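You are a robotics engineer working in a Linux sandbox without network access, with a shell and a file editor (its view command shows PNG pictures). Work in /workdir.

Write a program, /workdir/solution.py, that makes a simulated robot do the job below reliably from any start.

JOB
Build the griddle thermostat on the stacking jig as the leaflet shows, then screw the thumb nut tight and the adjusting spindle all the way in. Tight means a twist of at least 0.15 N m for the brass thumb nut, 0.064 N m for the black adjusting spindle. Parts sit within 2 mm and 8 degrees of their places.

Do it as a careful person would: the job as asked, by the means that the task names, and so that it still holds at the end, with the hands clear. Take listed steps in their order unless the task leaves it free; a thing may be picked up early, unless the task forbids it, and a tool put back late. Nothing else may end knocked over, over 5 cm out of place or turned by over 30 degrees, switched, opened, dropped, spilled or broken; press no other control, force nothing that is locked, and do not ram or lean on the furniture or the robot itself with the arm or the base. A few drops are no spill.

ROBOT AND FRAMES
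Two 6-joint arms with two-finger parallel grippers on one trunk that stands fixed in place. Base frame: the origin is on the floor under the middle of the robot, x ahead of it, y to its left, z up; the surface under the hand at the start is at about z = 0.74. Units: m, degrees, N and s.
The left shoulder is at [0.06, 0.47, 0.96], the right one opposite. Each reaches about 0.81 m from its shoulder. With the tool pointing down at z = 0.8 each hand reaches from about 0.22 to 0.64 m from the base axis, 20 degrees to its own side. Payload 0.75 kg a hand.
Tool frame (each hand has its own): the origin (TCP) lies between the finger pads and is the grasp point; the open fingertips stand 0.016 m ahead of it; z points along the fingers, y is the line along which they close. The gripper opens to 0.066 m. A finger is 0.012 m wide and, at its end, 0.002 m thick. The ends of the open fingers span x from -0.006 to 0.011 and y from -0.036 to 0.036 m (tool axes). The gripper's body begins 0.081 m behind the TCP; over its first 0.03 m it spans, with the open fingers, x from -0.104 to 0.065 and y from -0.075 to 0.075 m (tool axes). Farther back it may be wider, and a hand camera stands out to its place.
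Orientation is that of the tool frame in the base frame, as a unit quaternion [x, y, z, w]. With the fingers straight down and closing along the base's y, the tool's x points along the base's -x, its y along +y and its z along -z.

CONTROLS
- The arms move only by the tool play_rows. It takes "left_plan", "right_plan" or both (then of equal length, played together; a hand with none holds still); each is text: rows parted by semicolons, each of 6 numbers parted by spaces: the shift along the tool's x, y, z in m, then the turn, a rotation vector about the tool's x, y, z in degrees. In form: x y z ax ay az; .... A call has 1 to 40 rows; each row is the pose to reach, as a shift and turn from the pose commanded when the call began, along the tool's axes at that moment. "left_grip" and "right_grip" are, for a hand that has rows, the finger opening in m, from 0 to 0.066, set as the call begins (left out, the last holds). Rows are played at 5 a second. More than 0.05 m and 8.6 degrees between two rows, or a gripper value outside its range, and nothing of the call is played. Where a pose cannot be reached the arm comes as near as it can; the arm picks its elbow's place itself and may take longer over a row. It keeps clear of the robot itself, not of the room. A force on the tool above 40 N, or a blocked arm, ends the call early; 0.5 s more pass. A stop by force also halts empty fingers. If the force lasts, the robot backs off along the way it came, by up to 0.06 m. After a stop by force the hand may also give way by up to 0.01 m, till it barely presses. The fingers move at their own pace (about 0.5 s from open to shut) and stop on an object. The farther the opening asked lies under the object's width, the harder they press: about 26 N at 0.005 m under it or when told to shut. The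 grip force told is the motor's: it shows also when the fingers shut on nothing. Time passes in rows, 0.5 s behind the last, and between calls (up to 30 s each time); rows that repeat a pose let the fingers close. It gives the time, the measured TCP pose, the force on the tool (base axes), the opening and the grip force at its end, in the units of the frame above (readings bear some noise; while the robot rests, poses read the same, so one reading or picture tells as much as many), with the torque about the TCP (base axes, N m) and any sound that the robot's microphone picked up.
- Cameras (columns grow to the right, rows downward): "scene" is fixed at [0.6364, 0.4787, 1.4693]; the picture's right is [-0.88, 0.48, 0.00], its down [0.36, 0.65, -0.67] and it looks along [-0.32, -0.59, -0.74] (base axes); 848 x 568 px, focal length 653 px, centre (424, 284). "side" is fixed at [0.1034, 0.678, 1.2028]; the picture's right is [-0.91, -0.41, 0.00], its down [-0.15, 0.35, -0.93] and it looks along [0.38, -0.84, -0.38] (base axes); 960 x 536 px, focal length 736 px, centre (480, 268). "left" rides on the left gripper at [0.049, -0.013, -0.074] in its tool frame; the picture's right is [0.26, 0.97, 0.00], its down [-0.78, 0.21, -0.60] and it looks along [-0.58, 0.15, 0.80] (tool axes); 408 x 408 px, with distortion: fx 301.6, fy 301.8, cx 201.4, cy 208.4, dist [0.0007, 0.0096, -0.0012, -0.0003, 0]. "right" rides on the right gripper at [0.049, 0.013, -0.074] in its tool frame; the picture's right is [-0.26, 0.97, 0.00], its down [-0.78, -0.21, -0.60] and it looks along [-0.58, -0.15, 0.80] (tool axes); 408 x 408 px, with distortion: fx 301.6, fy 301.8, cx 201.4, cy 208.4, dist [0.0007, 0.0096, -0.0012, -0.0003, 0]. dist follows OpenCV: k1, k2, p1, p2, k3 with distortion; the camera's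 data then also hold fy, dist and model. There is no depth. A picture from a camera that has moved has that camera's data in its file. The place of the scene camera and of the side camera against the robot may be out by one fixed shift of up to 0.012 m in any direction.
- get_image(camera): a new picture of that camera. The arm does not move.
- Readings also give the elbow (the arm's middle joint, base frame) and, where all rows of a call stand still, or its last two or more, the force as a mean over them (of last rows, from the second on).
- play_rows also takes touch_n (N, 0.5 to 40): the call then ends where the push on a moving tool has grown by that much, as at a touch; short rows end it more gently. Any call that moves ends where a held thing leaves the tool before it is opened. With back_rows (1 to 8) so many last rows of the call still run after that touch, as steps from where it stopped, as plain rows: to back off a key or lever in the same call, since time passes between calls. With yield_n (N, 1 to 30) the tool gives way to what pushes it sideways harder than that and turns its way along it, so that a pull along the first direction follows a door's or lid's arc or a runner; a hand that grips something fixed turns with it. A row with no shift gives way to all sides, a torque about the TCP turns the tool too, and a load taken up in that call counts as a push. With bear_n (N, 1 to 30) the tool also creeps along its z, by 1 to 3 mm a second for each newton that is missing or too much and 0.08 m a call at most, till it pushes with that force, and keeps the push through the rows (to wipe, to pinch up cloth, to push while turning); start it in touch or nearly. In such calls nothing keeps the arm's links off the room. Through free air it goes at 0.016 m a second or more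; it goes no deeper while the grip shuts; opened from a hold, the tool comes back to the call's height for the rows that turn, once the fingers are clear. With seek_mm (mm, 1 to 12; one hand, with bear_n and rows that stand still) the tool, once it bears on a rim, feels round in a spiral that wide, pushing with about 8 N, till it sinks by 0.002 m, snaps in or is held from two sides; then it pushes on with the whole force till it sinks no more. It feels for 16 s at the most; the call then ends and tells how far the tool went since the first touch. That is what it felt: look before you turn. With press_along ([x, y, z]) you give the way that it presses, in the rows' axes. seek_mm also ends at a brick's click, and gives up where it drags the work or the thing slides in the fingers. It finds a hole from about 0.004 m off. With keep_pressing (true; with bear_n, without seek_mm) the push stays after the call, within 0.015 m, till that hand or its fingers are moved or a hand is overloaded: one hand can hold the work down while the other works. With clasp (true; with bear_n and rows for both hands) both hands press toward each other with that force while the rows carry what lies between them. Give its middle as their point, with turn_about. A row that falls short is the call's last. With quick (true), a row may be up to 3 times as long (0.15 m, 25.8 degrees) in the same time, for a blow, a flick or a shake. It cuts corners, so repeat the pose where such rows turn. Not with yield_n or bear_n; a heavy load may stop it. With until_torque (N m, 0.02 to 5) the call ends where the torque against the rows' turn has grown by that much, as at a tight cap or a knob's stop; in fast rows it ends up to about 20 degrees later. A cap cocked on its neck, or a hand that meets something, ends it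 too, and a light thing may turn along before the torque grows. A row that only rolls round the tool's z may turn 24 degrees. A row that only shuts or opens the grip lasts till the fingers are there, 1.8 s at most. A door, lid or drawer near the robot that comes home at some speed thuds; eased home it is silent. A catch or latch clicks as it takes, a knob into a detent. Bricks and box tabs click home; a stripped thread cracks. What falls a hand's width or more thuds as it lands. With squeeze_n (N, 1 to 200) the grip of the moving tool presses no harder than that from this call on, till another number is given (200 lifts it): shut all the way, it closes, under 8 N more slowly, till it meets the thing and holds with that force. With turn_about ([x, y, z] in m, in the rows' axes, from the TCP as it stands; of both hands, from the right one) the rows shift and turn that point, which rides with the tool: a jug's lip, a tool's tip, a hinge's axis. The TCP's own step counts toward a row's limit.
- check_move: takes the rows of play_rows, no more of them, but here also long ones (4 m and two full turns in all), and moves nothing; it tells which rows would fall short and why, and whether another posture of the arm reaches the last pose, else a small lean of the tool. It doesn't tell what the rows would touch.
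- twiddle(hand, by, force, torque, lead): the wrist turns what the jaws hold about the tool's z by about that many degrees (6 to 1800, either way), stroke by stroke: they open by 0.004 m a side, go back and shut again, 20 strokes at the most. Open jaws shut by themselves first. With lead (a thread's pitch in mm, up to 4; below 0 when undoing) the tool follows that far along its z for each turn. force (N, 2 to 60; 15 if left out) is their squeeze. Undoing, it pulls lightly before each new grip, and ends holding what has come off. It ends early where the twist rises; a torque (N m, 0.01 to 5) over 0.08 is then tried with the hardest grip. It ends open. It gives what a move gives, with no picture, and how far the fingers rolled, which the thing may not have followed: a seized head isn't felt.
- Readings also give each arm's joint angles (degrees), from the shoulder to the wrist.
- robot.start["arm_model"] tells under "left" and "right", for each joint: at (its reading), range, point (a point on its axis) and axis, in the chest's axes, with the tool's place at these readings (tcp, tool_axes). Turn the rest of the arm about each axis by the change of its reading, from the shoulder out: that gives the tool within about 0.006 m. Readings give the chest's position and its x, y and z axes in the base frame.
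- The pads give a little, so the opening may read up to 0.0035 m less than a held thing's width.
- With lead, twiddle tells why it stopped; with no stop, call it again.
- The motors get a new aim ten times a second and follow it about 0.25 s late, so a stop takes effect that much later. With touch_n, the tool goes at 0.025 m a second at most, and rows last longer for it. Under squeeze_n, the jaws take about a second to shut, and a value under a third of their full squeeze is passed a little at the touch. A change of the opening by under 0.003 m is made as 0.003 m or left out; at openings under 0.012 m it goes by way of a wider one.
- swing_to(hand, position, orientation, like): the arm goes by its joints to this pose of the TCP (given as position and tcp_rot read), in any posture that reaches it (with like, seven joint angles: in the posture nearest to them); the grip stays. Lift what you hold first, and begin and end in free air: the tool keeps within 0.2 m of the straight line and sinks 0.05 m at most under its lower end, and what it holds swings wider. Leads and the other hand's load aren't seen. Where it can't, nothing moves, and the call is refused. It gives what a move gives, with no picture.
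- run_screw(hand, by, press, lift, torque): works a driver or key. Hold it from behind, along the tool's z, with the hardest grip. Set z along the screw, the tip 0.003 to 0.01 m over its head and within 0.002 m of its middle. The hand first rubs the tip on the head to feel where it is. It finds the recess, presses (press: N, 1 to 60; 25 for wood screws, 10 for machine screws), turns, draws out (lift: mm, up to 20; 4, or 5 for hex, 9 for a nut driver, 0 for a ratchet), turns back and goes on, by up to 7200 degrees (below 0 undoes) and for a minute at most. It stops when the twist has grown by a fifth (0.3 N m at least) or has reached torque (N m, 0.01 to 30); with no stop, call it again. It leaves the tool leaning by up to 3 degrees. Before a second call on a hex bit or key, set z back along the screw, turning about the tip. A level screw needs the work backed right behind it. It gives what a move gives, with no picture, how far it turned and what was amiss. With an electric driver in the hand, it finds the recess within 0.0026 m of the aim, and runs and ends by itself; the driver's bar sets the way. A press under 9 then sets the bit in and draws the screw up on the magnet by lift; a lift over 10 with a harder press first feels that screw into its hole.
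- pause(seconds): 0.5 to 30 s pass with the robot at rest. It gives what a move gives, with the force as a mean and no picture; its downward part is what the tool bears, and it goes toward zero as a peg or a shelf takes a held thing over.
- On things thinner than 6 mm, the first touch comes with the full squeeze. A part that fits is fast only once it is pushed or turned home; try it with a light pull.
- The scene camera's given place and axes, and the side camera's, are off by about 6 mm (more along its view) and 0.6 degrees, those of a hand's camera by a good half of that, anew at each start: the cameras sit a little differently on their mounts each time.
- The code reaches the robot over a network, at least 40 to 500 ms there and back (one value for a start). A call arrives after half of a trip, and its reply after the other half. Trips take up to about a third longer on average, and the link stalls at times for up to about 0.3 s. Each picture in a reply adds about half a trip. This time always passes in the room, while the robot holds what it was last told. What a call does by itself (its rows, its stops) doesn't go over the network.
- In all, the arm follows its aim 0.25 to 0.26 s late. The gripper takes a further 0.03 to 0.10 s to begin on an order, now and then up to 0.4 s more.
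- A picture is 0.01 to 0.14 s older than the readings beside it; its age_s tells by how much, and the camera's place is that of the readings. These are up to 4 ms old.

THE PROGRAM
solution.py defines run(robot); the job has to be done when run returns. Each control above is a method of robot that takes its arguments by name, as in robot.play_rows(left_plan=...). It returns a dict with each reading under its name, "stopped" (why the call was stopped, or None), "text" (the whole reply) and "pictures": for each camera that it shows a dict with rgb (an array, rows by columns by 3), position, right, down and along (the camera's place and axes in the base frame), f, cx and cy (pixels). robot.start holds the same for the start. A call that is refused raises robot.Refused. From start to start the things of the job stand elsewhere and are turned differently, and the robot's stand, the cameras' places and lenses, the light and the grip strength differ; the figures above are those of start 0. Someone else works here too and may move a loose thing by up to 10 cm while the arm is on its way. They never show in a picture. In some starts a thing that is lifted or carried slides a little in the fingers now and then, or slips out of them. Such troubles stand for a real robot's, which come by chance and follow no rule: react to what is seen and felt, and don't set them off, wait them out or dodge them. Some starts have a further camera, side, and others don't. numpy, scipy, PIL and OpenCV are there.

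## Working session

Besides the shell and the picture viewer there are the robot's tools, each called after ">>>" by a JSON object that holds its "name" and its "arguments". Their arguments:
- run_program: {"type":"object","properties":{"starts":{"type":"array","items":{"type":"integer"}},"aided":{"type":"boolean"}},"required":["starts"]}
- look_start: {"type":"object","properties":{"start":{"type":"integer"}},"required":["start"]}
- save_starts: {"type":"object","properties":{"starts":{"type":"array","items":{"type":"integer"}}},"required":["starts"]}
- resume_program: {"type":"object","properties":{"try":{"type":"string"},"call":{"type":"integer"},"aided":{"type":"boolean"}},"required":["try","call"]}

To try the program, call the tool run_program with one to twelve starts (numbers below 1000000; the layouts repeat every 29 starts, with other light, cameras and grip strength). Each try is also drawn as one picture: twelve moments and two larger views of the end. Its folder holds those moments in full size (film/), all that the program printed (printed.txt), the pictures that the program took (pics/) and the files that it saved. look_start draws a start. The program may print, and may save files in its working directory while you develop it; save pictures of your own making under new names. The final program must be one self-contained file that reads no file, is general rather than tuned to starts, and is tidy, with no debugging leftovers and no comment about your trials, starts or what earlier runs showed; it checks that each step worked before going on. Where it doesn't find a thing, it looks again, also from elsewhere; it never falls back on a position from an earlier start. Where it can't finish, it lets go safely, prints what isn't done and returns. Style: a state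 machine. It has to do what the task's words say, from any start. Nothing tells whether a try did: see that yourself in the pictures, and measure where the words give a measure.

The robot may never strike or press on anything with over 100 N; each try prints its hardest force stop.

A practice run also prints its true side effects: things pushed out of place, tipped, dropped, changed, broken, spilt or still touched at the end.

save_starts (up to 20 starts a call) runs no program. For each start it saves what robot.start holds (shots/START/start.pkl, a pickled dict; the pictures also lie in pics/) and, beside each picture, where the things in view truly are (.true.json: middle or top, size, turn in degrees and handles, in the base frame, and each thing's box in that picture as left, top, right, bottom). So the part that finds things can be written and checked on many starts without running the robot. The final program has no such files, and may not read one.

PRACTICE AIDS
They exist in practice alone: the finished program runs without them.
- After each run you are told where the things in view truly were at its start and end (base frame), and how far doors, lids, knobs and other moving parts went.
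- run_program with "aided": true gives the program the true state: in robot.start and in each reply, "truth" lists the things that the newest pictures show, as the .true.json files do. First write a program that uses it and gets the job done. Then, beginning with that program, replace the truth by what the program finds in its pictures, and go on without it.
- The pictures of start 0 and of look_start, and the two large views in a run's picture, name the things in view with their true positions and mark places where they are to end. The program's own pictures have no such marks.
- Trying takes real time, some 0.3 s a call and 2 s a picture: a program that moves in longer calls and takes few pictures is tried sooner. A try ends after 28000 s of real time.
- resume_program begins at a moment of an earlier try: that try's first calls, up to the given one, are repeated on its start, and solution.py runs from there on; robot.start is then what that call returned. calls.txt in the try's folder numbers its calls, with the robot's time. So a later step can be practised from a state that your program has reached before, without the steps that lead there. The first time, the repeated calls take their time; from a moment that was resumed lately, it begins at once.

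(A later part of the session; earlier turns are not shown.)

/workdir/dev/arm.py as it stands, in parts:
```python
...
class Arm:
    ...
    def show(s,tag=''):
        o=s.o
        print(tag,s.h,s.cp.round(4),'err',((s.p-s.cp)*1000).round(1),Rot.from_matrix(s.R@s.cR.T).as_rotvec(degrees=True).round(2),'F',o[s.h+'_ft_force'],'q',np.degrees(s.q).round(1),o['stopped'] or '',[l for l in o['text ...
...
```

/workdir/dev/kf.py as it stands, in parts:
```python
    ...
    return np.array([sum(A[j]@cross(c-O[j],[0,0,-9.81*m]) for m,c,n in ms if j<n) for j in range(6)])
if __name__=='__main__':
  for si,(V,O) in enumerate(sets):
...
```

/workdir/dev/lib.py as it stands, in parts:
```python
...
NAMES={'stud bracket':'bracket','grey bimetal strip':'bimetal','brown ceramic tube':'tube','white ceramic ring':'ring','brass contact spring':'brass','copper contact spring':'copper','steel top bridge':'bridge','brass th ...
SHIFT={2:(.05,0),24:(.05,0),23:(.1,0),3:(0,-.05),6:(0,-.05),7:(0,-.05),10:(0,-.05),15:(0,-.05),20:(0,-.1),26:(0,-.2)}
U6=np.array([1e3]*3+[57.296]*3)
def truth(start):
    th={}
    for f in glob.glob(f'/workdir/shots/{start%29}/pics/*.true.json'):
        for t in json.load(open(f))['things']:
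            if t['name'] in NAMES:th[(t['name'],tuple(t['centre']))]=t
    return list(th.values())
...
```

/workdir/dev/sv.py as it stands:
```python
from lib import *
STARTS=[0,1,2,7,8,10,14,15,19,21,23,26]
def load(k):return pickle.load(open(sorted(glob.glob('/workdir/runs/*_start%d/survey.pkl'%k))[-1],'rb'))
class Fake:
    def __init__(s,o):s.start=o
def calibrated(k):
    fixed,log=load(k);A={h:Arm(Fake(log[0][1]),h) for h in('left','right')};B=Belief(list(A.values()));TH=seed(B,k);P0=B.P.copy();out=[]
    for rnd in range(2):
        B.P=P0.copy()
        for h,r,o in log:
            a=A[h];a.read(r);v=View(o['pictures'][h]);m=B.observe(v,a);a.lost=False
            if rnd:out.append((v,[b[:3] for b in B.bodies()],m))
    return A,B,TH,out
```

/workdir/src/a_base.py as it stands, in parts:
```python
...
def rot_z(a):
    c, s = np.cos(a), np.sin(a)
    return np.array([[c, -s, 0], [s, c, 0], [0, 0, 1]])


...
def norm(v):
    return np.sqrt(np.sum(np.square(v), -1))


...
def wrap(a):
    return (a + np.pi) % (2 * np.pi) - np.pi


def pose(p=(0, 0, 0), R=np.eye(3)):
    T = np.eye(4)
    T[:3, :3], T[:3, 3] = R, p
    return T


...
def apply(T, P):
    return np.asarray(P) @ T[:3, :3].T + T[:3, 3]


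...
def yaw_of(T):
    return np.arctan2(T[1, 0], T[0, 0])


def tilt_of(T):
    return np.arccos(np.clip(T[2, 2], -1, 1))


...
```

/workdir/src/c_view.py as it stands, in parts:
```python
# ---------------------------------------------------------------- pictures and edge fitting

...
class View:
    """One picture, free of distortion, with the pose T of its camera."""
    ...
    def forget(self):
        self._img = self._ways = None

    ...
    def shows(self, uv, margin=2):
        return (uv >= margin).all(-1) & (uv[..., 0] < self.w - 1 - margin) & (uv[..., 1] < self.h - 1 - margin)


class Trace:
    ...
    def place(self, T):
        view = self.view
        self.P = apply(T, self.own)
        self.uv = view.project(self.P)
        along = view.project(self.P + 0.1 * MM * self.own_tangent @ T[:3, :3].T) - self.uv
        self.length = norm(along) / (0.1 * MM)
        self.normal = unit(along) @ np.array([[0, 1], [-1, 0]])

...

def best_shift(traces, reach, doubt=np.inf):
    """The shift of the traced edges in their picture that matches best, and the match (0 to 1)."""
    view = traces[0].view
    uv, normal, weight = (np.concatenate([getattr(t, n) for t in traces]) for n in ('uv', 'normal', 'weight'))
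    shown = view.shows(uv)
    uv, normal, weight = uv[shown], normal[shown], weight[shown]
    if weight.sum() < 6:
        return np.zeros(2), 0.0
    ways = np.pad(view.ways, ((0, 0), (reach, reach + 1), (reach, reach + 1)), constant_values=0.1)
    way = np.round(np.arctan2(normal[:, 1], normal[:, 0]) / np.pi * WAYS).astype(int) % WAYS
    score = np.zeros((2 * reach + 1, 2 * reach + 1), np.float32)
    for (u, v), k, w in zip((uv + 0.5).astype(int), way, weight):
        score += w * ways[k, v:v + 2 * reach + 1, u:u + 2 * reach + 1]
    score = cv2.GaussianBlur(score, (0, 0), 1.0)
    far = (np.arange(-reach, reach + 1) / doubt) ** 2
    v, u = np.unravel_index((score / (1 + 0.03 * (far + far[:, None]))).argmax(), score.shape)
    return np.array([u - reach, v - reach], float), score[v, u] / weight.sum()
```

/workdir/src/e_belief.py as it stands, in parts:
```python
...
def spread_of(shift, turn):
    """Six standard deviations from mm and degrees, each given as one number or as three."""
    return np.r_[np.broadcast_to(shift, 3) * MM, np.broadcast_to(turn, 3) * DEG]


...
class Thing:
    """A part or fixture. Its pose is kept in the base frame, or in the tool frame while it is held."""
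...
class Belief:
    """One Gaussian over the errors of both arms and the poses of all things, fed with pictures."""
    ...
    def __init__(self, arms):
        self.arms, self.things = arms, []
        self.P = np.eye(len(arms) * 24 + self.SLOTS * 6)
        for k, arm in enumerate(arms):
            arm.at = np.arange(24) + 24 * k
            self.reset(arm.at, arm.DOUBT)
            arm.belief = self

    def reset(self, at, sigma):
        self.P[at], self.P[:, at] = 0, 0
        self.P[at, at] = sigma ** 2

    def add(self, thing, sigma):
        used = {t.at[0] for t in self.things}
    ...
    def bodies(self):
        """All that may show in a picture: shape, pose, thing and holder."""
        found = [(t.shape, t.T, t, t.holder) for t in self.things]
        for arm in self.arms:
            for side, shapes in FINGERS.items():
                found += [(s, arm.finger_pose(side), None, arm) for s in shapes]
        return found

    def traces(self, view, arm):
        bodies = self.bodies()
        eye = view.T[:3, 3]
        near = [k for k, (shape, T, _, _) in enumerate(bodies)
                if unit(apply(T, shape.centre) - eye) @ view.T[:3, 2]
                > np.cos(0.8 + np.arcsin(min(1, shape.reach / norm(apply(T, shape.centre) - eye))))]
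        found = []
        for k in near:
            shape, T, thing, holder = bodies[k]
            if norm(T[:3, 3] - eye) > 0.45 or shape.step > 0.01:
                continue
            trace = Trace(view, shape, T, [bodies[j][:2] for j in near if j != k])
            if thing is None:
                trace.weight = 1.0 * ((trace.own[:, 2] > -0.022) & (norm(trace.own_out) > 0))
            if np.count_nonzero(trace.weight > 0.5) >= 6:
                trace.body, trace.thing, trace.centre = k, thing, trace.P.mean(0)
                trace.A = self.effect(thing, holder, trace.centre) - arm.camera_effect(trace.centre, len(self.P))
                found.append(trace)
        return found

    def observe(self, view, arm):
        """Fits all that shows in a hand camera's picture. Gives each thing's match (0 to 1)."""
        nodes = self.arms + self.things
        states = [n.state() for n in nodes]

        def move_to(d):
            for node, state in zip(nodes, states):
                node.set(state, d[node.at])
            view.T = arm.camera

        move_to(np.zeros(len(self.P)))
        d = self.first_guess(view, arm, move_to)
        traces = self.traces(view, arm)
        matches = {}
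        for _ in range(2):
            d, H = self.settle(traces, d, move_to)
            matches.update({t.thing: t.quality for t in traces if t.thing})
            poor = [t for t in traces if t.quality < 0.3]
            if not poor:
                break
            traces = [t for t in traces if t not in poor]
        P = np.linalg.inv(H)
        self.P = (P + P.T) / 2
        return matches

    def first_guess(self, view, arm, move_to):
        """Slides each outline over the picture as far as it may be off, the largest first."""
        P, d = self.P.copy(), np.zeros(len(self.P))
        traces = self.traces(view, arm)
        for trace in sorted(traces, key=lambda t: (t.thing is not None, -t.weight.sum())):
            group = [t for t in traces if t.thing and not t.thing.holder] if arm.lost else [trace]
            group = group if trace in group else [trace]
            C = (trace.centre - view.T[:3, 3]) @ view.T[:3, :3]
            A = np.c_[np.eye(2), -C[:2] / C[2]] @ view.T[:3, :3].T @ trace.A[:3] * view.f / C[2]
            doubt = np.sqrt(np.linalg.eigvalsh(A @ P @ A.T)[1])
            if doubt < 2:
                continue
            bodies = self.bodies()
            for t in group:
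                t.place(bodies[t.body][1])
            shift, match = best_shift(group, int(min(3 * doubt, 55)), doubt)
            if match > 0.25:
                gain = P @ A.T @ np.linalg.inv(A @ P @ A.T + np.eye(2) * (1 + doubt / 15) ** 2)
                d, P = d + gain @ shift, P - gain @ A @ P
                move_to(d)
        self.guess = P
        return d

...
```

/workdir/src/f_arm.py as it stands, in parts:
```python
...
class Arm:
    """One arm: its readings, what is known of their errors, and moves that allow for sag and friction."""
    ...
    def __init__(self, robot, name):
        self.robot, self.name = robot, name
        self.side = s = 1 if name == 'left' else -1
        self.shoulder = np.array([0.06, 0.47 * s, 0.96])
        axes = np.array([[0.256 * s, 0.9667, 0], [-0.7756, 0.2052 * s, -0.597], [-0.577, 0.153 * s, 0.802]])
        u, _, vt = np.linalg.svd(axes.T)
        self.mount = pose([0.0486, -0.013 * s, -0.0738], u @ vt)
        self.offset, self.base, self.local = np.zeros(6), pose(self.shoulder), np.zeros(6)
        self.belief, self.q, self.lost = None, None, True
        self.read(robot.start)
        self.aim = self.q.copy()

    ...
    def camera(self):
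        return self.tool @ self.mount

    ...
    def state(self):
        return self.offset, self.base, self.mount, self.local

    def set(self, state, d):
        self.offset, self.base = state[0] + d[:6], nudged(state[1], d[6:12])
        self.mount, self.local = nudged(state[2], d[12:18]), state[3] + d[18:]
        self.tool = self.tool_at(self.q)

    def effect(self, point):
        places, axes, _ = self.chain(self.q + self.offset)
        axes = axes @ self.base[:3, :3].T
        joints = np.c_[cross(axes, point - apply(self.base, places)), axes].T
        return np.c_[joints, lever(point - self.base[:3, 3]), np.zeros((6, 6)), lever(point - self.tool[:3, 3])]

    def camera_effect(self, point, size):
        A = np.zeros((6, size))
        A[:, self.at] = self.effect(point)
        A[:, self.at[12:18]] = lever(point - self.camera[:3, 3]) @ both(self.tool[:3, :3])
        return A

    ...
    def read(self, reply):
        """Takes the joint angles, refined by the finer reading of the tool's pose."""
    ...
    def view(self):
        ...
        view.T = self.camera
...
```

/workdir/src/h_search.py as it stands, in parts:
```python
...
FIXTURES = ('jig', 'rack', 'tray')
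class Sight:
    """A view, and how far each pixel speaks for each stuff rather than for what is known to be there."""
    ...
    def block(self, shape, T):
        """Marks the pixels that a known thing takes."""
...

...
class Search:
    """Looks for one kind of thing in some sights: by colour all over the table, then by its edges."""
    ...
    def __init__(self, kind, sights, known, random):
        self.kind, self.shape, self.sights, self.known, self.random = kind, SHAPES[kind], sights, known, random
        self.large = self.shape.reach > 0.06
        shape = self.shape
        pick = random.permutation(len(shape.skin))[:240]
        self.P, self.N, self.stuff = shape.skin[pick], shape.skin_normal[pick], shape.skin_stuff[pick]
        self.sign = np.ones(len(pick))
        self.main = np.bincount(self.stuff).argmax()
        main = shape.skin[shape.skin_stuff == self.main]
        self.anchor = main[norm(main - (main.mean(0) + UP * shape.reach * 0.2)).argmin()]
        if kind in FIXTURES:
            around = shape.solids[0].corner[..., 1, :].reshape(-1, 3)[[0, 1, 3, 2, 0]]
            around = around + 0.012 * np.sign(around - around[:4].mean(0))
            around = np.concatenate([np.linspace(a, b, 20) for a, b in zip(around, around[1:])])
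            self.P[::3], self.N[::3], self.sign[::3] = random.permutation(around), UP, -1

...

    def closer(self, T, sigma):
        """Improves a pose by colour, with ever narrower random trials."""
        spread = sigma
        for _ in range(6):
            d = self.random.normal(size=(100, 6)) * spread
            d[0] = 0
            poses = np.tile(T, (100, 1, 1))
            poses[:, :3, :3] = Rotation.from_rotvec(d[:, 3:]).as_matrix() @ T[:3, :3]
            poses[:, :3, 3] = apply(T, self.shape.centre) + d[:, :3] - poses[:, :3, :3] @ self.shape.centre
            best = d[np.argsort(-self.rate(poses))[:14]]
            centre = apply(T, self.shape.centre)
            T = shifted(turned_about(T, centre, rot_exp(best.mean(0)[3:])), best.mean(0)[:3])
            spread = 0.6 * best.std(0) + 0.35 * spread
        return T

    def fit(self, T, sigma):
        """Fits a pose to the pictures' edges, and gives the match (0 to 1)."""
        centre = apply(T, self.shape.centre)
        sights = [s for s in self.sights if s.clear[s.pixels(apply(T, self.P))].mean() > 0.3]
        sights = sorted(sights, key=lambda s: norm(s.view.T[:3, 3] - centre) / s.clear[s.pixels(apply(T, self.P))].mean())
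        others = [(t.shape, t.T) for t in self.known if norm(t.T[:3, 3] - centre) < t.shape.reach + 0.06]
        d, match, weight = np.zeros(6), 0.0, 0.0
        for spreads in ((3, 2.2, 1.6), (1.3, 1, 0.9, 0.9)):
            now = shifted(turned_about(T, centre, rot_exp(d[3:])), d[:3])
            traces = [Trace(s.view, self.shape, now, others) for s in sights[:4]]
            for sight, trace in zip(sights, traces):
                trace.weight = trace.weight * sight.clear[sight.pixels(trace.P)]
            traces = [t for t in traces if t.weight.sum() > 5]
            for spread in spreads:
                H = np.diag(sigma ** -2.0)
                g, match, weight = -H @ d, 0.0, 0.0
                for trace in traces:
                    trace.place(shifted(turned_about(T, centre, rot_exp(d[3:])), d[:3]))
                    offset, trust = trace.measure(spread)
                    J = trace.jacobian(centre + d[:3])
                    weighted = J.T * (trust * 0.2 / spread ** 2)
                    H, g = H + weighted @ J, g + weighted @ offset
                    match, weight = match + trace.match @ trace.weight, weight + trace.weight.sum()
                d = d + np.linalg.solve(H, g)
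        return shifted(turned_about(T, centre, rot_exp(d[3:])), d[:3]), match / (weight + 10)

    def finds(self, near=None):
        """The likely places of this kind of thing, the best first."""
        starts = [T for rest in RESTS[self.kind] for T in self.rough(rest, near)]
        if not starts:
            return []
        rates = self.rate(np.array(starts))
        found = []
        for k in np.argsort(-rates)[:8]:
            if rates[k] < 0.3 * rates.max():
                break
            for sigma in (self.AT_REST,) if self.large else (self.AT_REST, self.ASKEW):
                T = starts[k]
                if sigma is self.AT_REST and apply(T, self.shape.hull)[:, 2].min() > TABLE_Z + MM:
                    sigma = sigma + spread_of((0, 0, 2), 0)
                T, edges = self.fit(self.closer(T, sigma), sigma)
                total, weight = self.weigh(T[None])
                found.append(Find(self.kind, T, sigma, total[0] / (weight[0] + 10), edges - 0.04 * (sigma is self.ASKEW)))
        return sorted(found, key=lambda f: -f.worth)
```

```bash
cd /workdir && python3 - <<'E'
p='src/h_search.py';s=open(p).read()
s=s.replace("""        for spreads in ((3, 2.2, 1.6), (1.3, 1, 0.9, 0.9)):""","""        for spreads in ((7, 5.5, 4),) * self.large + ((3, 2.2, 1.6), (1.3, 1, 0.9, 0.9)):""")
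s=s.replace("self.large = self.shape.reach > 0.06","self.large = kind not in GRIPS")
s=s.replace("""                T = starts[k]
                if sigma""","""                T = starts[k]
                if sigma""")
s=s.replace("""    def closer(self, T, sigma):
        \"\"\"Improves a pose by colour, with ever narrower random trials.\"\"\"
        spread = sigma
""","""    def closer(self, T, sigma):
        \"\"\"Improves a pose by colour, with ever narrower random trials.\"\"\"
        spread = sigma * (1 + self.large * np.array([1.5, 1.5, 0, 0, 0, 0]))
""")
open(p,'w').write(s)
p='src/e_belief.py';s=open(p).read()
s=s.replace("""        self.P = np.eye(len(arms) * 24 + self.SLOTS * 6)
""","""        self.P = np.eye(len(arms) * 24 + self.SLOTS * 6)
        self.first = np.ones(len(self.P))
""")
s=s.replace("""        self.P[at, at] = sigma ** 2

    def add""","""        self.P[at, at] = self.first[at] = sigma ** 2

    def soften(self):
        \"\"\"Forgets most of what the pictures told, so that they can be fitted once more.\"\"\"
        self.P = np.linalg.inv(0.1 * np.linalg.inv(self.P) + np.diag(0.9 / self.first))

    def add""")
s=s.replace("""    def observe(self, view, arm):
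        \"\"\"Fits all that shows in a hand camera's picture. Gives each thing's match (0 to 1).\"\"\"
""","""    def align(self, view, arm, thing, T):
        \"\"\"Takes in, roughly, that a picture shows a thing at this pose as reckoned from the view's.\"\"\"
        centre = apply(thing.T, thing.shape.centre)
        seen = arm.camera @ inv(view.T) @ T
        sideways = np.linalg.svd([centre - arm.camera[:3, 3]])[2][1:]
        pick = np.r_[np.c_[sideways, np.zeros((2, 3))], [[0, 0, 0, 0, 0, 1]]]
        A = pick @ (self.effect(thing, None, centre) - arm.camera_effect(centre, len(self.P)))
        to_centre = pose(thing.shape.centre)
        gain = self.P @ A.T @ np.linalg.inv(A @ self.P @ A.T + np.diag([2 * MM, 2 * MM, DEG]) ** 2)
        d = gain @ pick @ gap(seen @ to_centre, thing.T @ to_centre)
        self.P = self.P - gain @ A @ self.P
        for node in self.arms + self.things:
            node.set(node.state(), d[node.at])

    def observe(self, view, arm):
        \"\"\"Fits all that shows in a hand camera's picture. Gives each thing's match (0 to 1).\"\"\"
""")
s=s.replace("""            group = [t for t in traces if t.thing and not t.thing.holder] if arm.lost else [trace]
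            group = group if trace in group else [trace]
""","")
s=s.replace("""            bodies = self.bodies()
            for t in group:
                t.place(bodies[t.body][1])
            shift, match = best_shift(group, int(min(3 * doubt, 55)), doubt)""","""            trace.place(self.bodies()[trace.body][1])
            shift, match = best_shift(trace, int(min(3 * doubt, 55)), doubt)""")
s=s.replace("""        self.P = (P + P.T) / 2
""","""        self.P = (P + P.T) / 2
        view.forget()
""")
open(p,'w').write(s)
p='src/c_view.py';s=open(p).read()
s=s.replace("""def best_shift(traces, reach, doubt=np.inf):""","""def best_shift(trace, reach, doubt):""").replace("""    view = traces[0].view
    uv, normal, weight = (np.concatenate([getattr(t, n) for t in traces]) for n in ('uv', 'normal', 'weight'))
    shown = view.shows(uv)
    uv, normal, weight = uv[shown], normal[shown], weight[shown]
""","""    view = trace.view
    shown = view.shows(trace.uv)
    uv, normal, weight = trace.uv[shown], trace.normal[shown], trace.weight[shown]
""")
open(p,'w').write(s)
p='src/f_arm.py';s=open(p).read()
s=s.replace("self.belief, self.q, self.lost = None, None, True","self.belief, self.q = None, None")
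open(p,'w').write(s)
E
cat > src/i_bench.py <<'E'
# ---------------------------------------------------------------- keeping track of the bench

PARTS = ('brass', 'copper', 'bridge', 'bimetal', 'bracket', 'spindle', 'nut', 'tube', 'ring', 'ring', 'ring')
PLATFORM = (SHAPES['platform'], pose(), None)


class Shot:
    """A hand camera's picture with the readings that go with it."""

    def __init__(self, arm, view):
        self.arm, self.view, self.reply = arm, view, arm.reply


class Bench:
    """Both arms, the things on the table, and the looking that keeps their poses known."""

    def __init__(self, robot):
        self.arms = [Arm(robot, name) for name in ('left', 'right')]
        self.belief = Belief(self.arms)
        self.things = self.belief.things
        self.random = np.random.default_rng(1)
        self.jig = None

    def recalled(self, shots):
        """Goes through shots, each with its arm as it stood then."""
        now = [arm.reply for arm in self.arms]
        for shot in shots:
            shot.arm.read(shot.reply)
            shot.view.T = shot.arm.camera
            yield shot
        for arm, reply in zip(self.arms, now):
            arm.read(reply)

    def sights(self, shots):
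        return [Sight(shot.view, [PLATFORM] + [b[:3] for b in self.belief.bodies() if b[3] in (None, shot.arm)])
                for shot in self.recalled(shots)]

    def find_jig(self, shots):
        """Finds the jig in each shot by itself, and brings both arms into line with it."""
        for shot in shots:
            if not hasattr(shot, 'jig'):
                finds = Search('jig', self.sights([shot]), [], self.random).finds()
                good = finds and finds[0].edges > 0.4 and finds[0].colour > 0.45
                shot.jig = [(f, inv(shot.view.T) @ f.T) for f in finds if f.worth > finds[0].worth - 0.25] if good else []
        seen = [shot for shot in shots if shot.jig]

        def support(T):
            return [max([(f.worth, k) for k, (f, _) in enumerate(shot.jig) if norm(gap(f.T, T) / spread_of(70, 14)) < 1],
                        default=(0, None)) for shot in seen]

        best = max((shot.jig[0][0].T for shot in seen), key=lambda T: sum(w for w, _ in support(T)), default=None)
        agreed = [] if best is None else [(shot, w, k) for shot, (w, k) in zip(seen, support(best)) if w]
        if len({shot.arm for shot, _, _ in agreed}) < 2:
            return False
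        agreed.sort(key=lambda a: -a[1])
        self.jig = self.belief.add(Thing('jig', best), spread_of((40, 40, 0.05), (0.03, 0.03, 8)))
        for shot, (_, _, k) in zip(self.recalled([a[0] for a in agreed]), agreed):
            self.belief.align(shot.view, shot.arm, self.jig, shot.view.T @ shot.jig[k][1])
        for arm in self.arms:
            arm.read(arm.reply)
        self.calibrate([a[0] for a in agreed])
        return True

    def calibrate(self, shots):
        for shot in self.recalled(shots):
            shot.matches = self.belief.observe(shot.view, shot.arm)

    def find(self, kinds, shots, near=None):
        """Looks for things in shots and takes up those that show. Gives the new things."""
        sights, found = self.sights(shots), []
        for kind in kinds:
            fixtures = [t for t in self.things if t.kind in FIXTURES]
            finds = Search(kind, sights, fixtures, self.random).finds(near)
            self.log(kind, finds)
            if finds and finds[0].edges > 0.33 and finds[0].colour > 0.3:
                found.append(self.belief.add(Thing(kind, finds[0].T), finds[0].sigma))
                for sight in sights:
                    sight.block(found[-1].shape, found[-1].T)
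        for shot in shots:
            shot.view.forget()
        return found

    def log(self, kind, finds):
        pass
E
sed -i 's/for shot, (_, _, k) in zip(self.recalled(\[a\[0\] for a in agreed\]), agreed):/for shot, (_, _, k) in zip(self.recalled([a[0] for a in agreed]), agreed):/' src/i_bench.py
cat > dev/t18.py <<'E'
from sv import *
def run(k,verbose=True):
    fixed,log=load(k);t0=time.time();b=Bench(Fake(log[0][1]));A={a.name:a for a in b.arms};shots=[]
    for h,r,o in log:A[h].read(r);shots.append(Shot(A[h],View(o['pictures'][h])))
    ok=b.find_jig(shots)
    print('START',k,ok,' '.join('%.2f'%s.jig[0][0].edges if s.jig else '-' for s in shots),'%.1fs'%(time.time()-t0))
    if not ok:return
    off=np.r_[SHIFT.get(k%29,(0,0)),0];G=pose((0.492,-0.008,0.754)+off,rot_z(-np.pi/2));TR=truth(k)
    lf=[t for o in fixed+[l[2] for l in log] for t in o['truth'] if t['name']=='leaflet'][:1]
    def err(kind,T):
        W=G@inv(b.jig.T)@T;c=apply(W,SHAPES[kind].centre)
        if kind in('rack','tray'):return norm(W[:2,3]-(np.array({'rack':(0.472,0.176),'tray':(0.492,-0.230)}[kind])+off[:2]))*1e3,wrap(yaw_of(W)+np.pi/2)/DEG,0,0
        if kind=='leaflet':return (norm(W[:2,3]-lf[0]['centre'][:2])*1e3,wrap(yaw_of(W)-lf[0]['yaw']*DEG)/DEG,0,0) if lf else (0,0,0,0)
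        t=min((t for t in TR if NAMES[t['name']]==kind),key=lambda t:norm(c-t['centre']))
        return norm(c-t['centre'])*1e3,0 if kind in ROUND else wrap(yaw_of(W)-t['yaw']*DEG)/DEG,tilt_of(W)/DEG,t['tilt']
    def lg(kind,F):
        e=err(kind,F[0].T) if F else None
        bad=not F or e[0]>4+10*(kind=='leaflet') or abs(e[1])>4 or abs(e[2]-e[3])>6 and kind!='ring' or F[0].edges<.5
        if verbose or bad:print('  %s %-8s'%('!' if bad else ' ',kind),' | '.join('%3.0f %4.0f t%3.0f/%3.0f c%.2f e%.2f%s'%(*err(kind,f.T),f.colour,f.edges,'A' if f.sigma is Search.ASKEW else ' ') for f in F[:4]))
    b.log=lg
    b.find(('tray','rack','leaflet'),shots);b.belief.soften();b.calibrate(shots)
    b.find(PARTS,shots);b.belief.soften();b.calibrate(shots)
    print('   final',' '.join('%s %.1f'%(t.kind[:5],err(t.kind,t.T)[0]) for t in b.things[1:]),'jig',gap(b.jig.T,G)*U6,'%.1fs'%(time.time()-t0))
    return b,shots
if __name__=='__main__':
    ks=[int(a) for a in sys.argv[1:]] or STARTS
    for k in ks:run(k,len(ks)<3)
E
cd dev; export OPENBLAS_NUM_THREADS=1; python3 t18.py 0 7
```

```text
START 0 True 0.53 0.56 - - - - - 0.67 0.48 0.45 - - 0.55 0.59 3.3s
  ! tray     411  180 t  0/  0 c0.84 e0.70  | 411   -0 t  0/  0 c0.82 e0.47  |  28   89 t  0/  0 c0.70 e0.31  |   3  180 t  0/  0 c0.68 e0.31 
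  ! rack     402  179 t  0/  0 c0.79 e0.57  | 404    1 t  0/  0 c0.82 e0.35  | 396   -5 t  0/  0 c0.73 e0.22  | 407   89 t  0/  0 c0.81 e0.17 
  ! leaflet  282   -1 t  0/  0 c0.58 e0.11  | 472  -40 t  0/  0 c0.67 e0.00  | 482   24 t  0/  0 c0.44 e0.11  | 390   -8 t  0/  0 c0.53 e0.00 
  ! brass    419  180 t  0/  0 c0.75 e0.78  | 418  180 t177/  0 c0.79 e0.73A | 419  180 t  2/  0 c0.75 e0.73A | 419 -180 t176/  0 c0.76 e0.62 
  ! copper   371  180 t  4/  3 c0.77 e0.82A | 371 -180 t  3/  3 c0.77 e0.82  | 371  180 t176/  3 c0.68 e0.71A | 371  180 t173/  3 c0.62 e0.54 
  ! bridge   131  179 t  0/  0 c0.72 e0.41  | 144   -9 t169/  0 c0.77 e0.34  | 165  179 t  0/  0 c0.71 e0.34  | 147    9 t136/  0 c0.82 e0.27A
  ! bimetal  223 -104 t178/  0 c0.70 e0.62A | 245 -103 t179/  0 c0.65 e0.55A | 223 -104 t  3/  0 c0.68 e0.51A | 214   75 t  2/  0 c0.68 e0.47A
  ! bracket   83  105 t  0/  0 c0.83 e0.32  |  70  -75 t  0/  0 c0.84 e0.29  |  61   87 t 15/  0 c0.85 e0.24A |  41  -85 t 41/  0 c0.85 e0.24A
  ! spindle  153    0 t 67/ 67 c0.67 e0.56  | 153    0 t 68/ 67 c0.66 e0.52A | 217    0 t 67/ 67 c0.44 e0.23  | 205    0 t 67/ 67 c0.44 e0.23 
  ! nut      475    0 t  0/  0 c0.67 e0.71  | 475    0 t  1/  0 c0.66 e0.67A | 475    0 t176/  0 c0.67 e0.49A | 476    0 t180/  0 c0.64 e0.42 
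  ! tube     196    0 t  0/  0 c0.59 e0.82  | 196    0 t  1/  0 c0.59 e0.79A | 201    0 t 96/  0 c0.30 e0.41A | 201    0 t102/  0 c0.30 e0.37A
  ! ring     108    0 t 91/  0 c0.84 e0.23  |  76    0 t  0/  0 c0.88 e0.18  |  97    0 t 91/  0 c0.88 e0.18  |  81    0 t141/  0 c0.88 e0.18A
  ! ring     110    0 t 90/  0 c0.82 e0.25  |  81    0 t144/  0 c0.88 e0.19A |  68    0 t  0/  0 c0.88 e0.19  |  78    0 t  1/  0 c0.88 e0.18 
  ! ring     114    0 t 90/  0 c0.80 e0.26  | 102    0 t 91/  0 c0.87 e0.20  |  79    0 t149/  0 c0.88 e0.20A |  67    0 t  0/  0 c0.88 e0.18 
   final tray 411.0 rack 402.1 brass 418.4 coppe 371.2 bridg 130.2 bimet 222.2 spind 152.9 nut 474.9 tube 195.8 jig [  10.08  -35.28   -0.13   -0.      0.   -179.81] 23.1s
START 7 True 0.53 0.47 - - - - - 0.79 0.68 0.75 - - 0.79 0.53 3.3s
    tray       1   -0 t  0/  0 c0.88 e0.81  |   1 -180 t  0/  0 c0.85 e0.55  | 392  -89 t  0/  0 c0.64 e0.30  | 393   90 t  0/  0 c0.71 e0.27 
    rack       2   -0 t  0/  0 c0.81 e0.53  |   1  180 t  0/  0 c0.79 e0.45  |   6   90 t  0/  0 c0.81 e0.21  |   4  -93 t  0/  0 c0.71 e0.20 
  ! leaflet  179 -162 t  0/  0 c0.54 e0.34  | 167  179 t  0/  0 c0.62 e0.13  | 247   54 t  0/  0 c0.33 e0.08 
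    brass      1   -0 t  0/  0 c0.75 e0.79  |   1   -0 t  2/  0 c0.75 e0.75A |  10   -0 t177/  0 c0.75 e0.74A |  10    1 t176/  0 c0.71 e0.63 
    copper     1   -0 t  3/  3 c0.71 e0.89  |   1   -1 t  4/  3 c0.71 e0.85A |   6   -1 t176/  3 c0.68 e0.72A |   4   -0 t173/  3 c0.56 e0.48 
  ! bridge   230  170 t148/ 42 c0.80 e0.40A | 186  -19 t146/ 42 c0.79 e0.41A | 213  -13 t140/ 42 c0.80 e0.38A | 204  170 t144/ 42 c0.79 e0.38A
    bimetal    2   -2 t  4/  0 c0.79 e0.65A |   8   -0 t180/  0 c0.74 e0.66A |  12   -4 t171/  0 c0.72 e0.64  |   5   -0 t  0/  0 c0.72 e0.58 
  ! bracket  421    4 t 20/  0 c0.83 e0.31A | 410 -177 t 19/  0 c0.82 e0.30A | 413 -178 t  0/  0 c0.81 e0.30  | 420   11 t  0/  0 c0.82 e0.29 
    spindle    1    0 t102/102 c0.56 e0.60A | 167    0 t151/102 c0.60 e0.31A |   7    0 t 67/102 c0.40 e0.35  | 167    0 t180/102 c0.48 e0.30 
    nut        1    0 t  0/  0 c0.72 e0.85  |   1    0 t  4/  0 c0.71 e0.66A | 398    0 t 28/  0 c0.70 e0.65A | 400    0 t107/  0 c0.70 e0.54A
  ! tube     615    0 t 60/  0 c0.30 e0.53A | 588    0 t 76/  0 c0.37 e0.42A | 583    0 t 92/  0 c0.40 e0.41A | 585    0 t 88/  0 c0.43 e0.38A
  ! ring     170    0 t 90/  0 c0.80 e0.34  |  68    0 t  0/  0 c0.87 e0.29  |  86    0 t 90/  0 c0.84 e0.27  | 167    0 t 95/  0 c0.82 e0.27A
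  ! ring      68    0 t  0/  0 c0.87 e0.30  |  68    0 t  0/  0 c0.87 e0.26  |  86    0 t 90/  0 c0.84 e0.27  |  68    0 t 22/  0 c0.87 e0.25A
  ! ring      68    0 t  1/  0 c0.87 e0.30  |  68    0 t  0/  0 c0.87 e0.29  |  85    0 t 90/  0 c0.82 e0.29  |  66    0 t 44/  0 c0.87 e0.24A
   final tray 0.7 rack 0.5 leafl 178.9 brass 1.3 coppe 1.5 bridg 227.9 bimet 1.2 spind 1.1 nut 1.3 ring 171.0 jig [ 3.03 -3.42  0.04 -0.05  0.01 -0.4 ] 22.8s
```

```bash
cd /workdir && ls && wc -l src/* dev/*.py
```

```text
dev
pics
runs
shots
solution.py
src
start0
v
    99 src/a_base.py
   172 src/b_shape.py
   138 src/c_view.py
    81 src/d_things.py
   200 src/e_belief.py
   185 src/f_arm.py
   178 src/g_plan.py
   205 src/h_search.py
    84 src/i_bench.py
    36 dev/arm.py
   110 dev/ba.py
    23 dev/ba2.py
    20 dev/ba3.py
    29 dev/fing.py
    58 dev/fing2.py
    56 dev/geo.py
   159 dev/harness.py
    26 dev/kf.py
    25 dev/kf2.py
    46 dev/kin.py
    27 dev/leaf.py
    38 dev/lib.py
    21 dev/plot.py
    15 dev/show.py
    33 dev/sid.py
    23 dev/sid2.py
    13 dev/sv.py
    16 dev/t1.py
    13 dev/t10.py
     7 dev/t11.py
     5 dev/t12.py
    19 dev/t13.py
    14 dev/t14.py
    20 dev/t15.py
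    13 dev/t16.py
    11 dev/t17.py
    27 dev/t18.py
    18 dev/t2.py
     8 dev/t3.py
    10 dev/t4.py
     8 dev/t5.py
    14 dev/t6.py
    16 dev/t7.py
    10 dev/t8.py
     9 dev/t9.py
  2338 total
```

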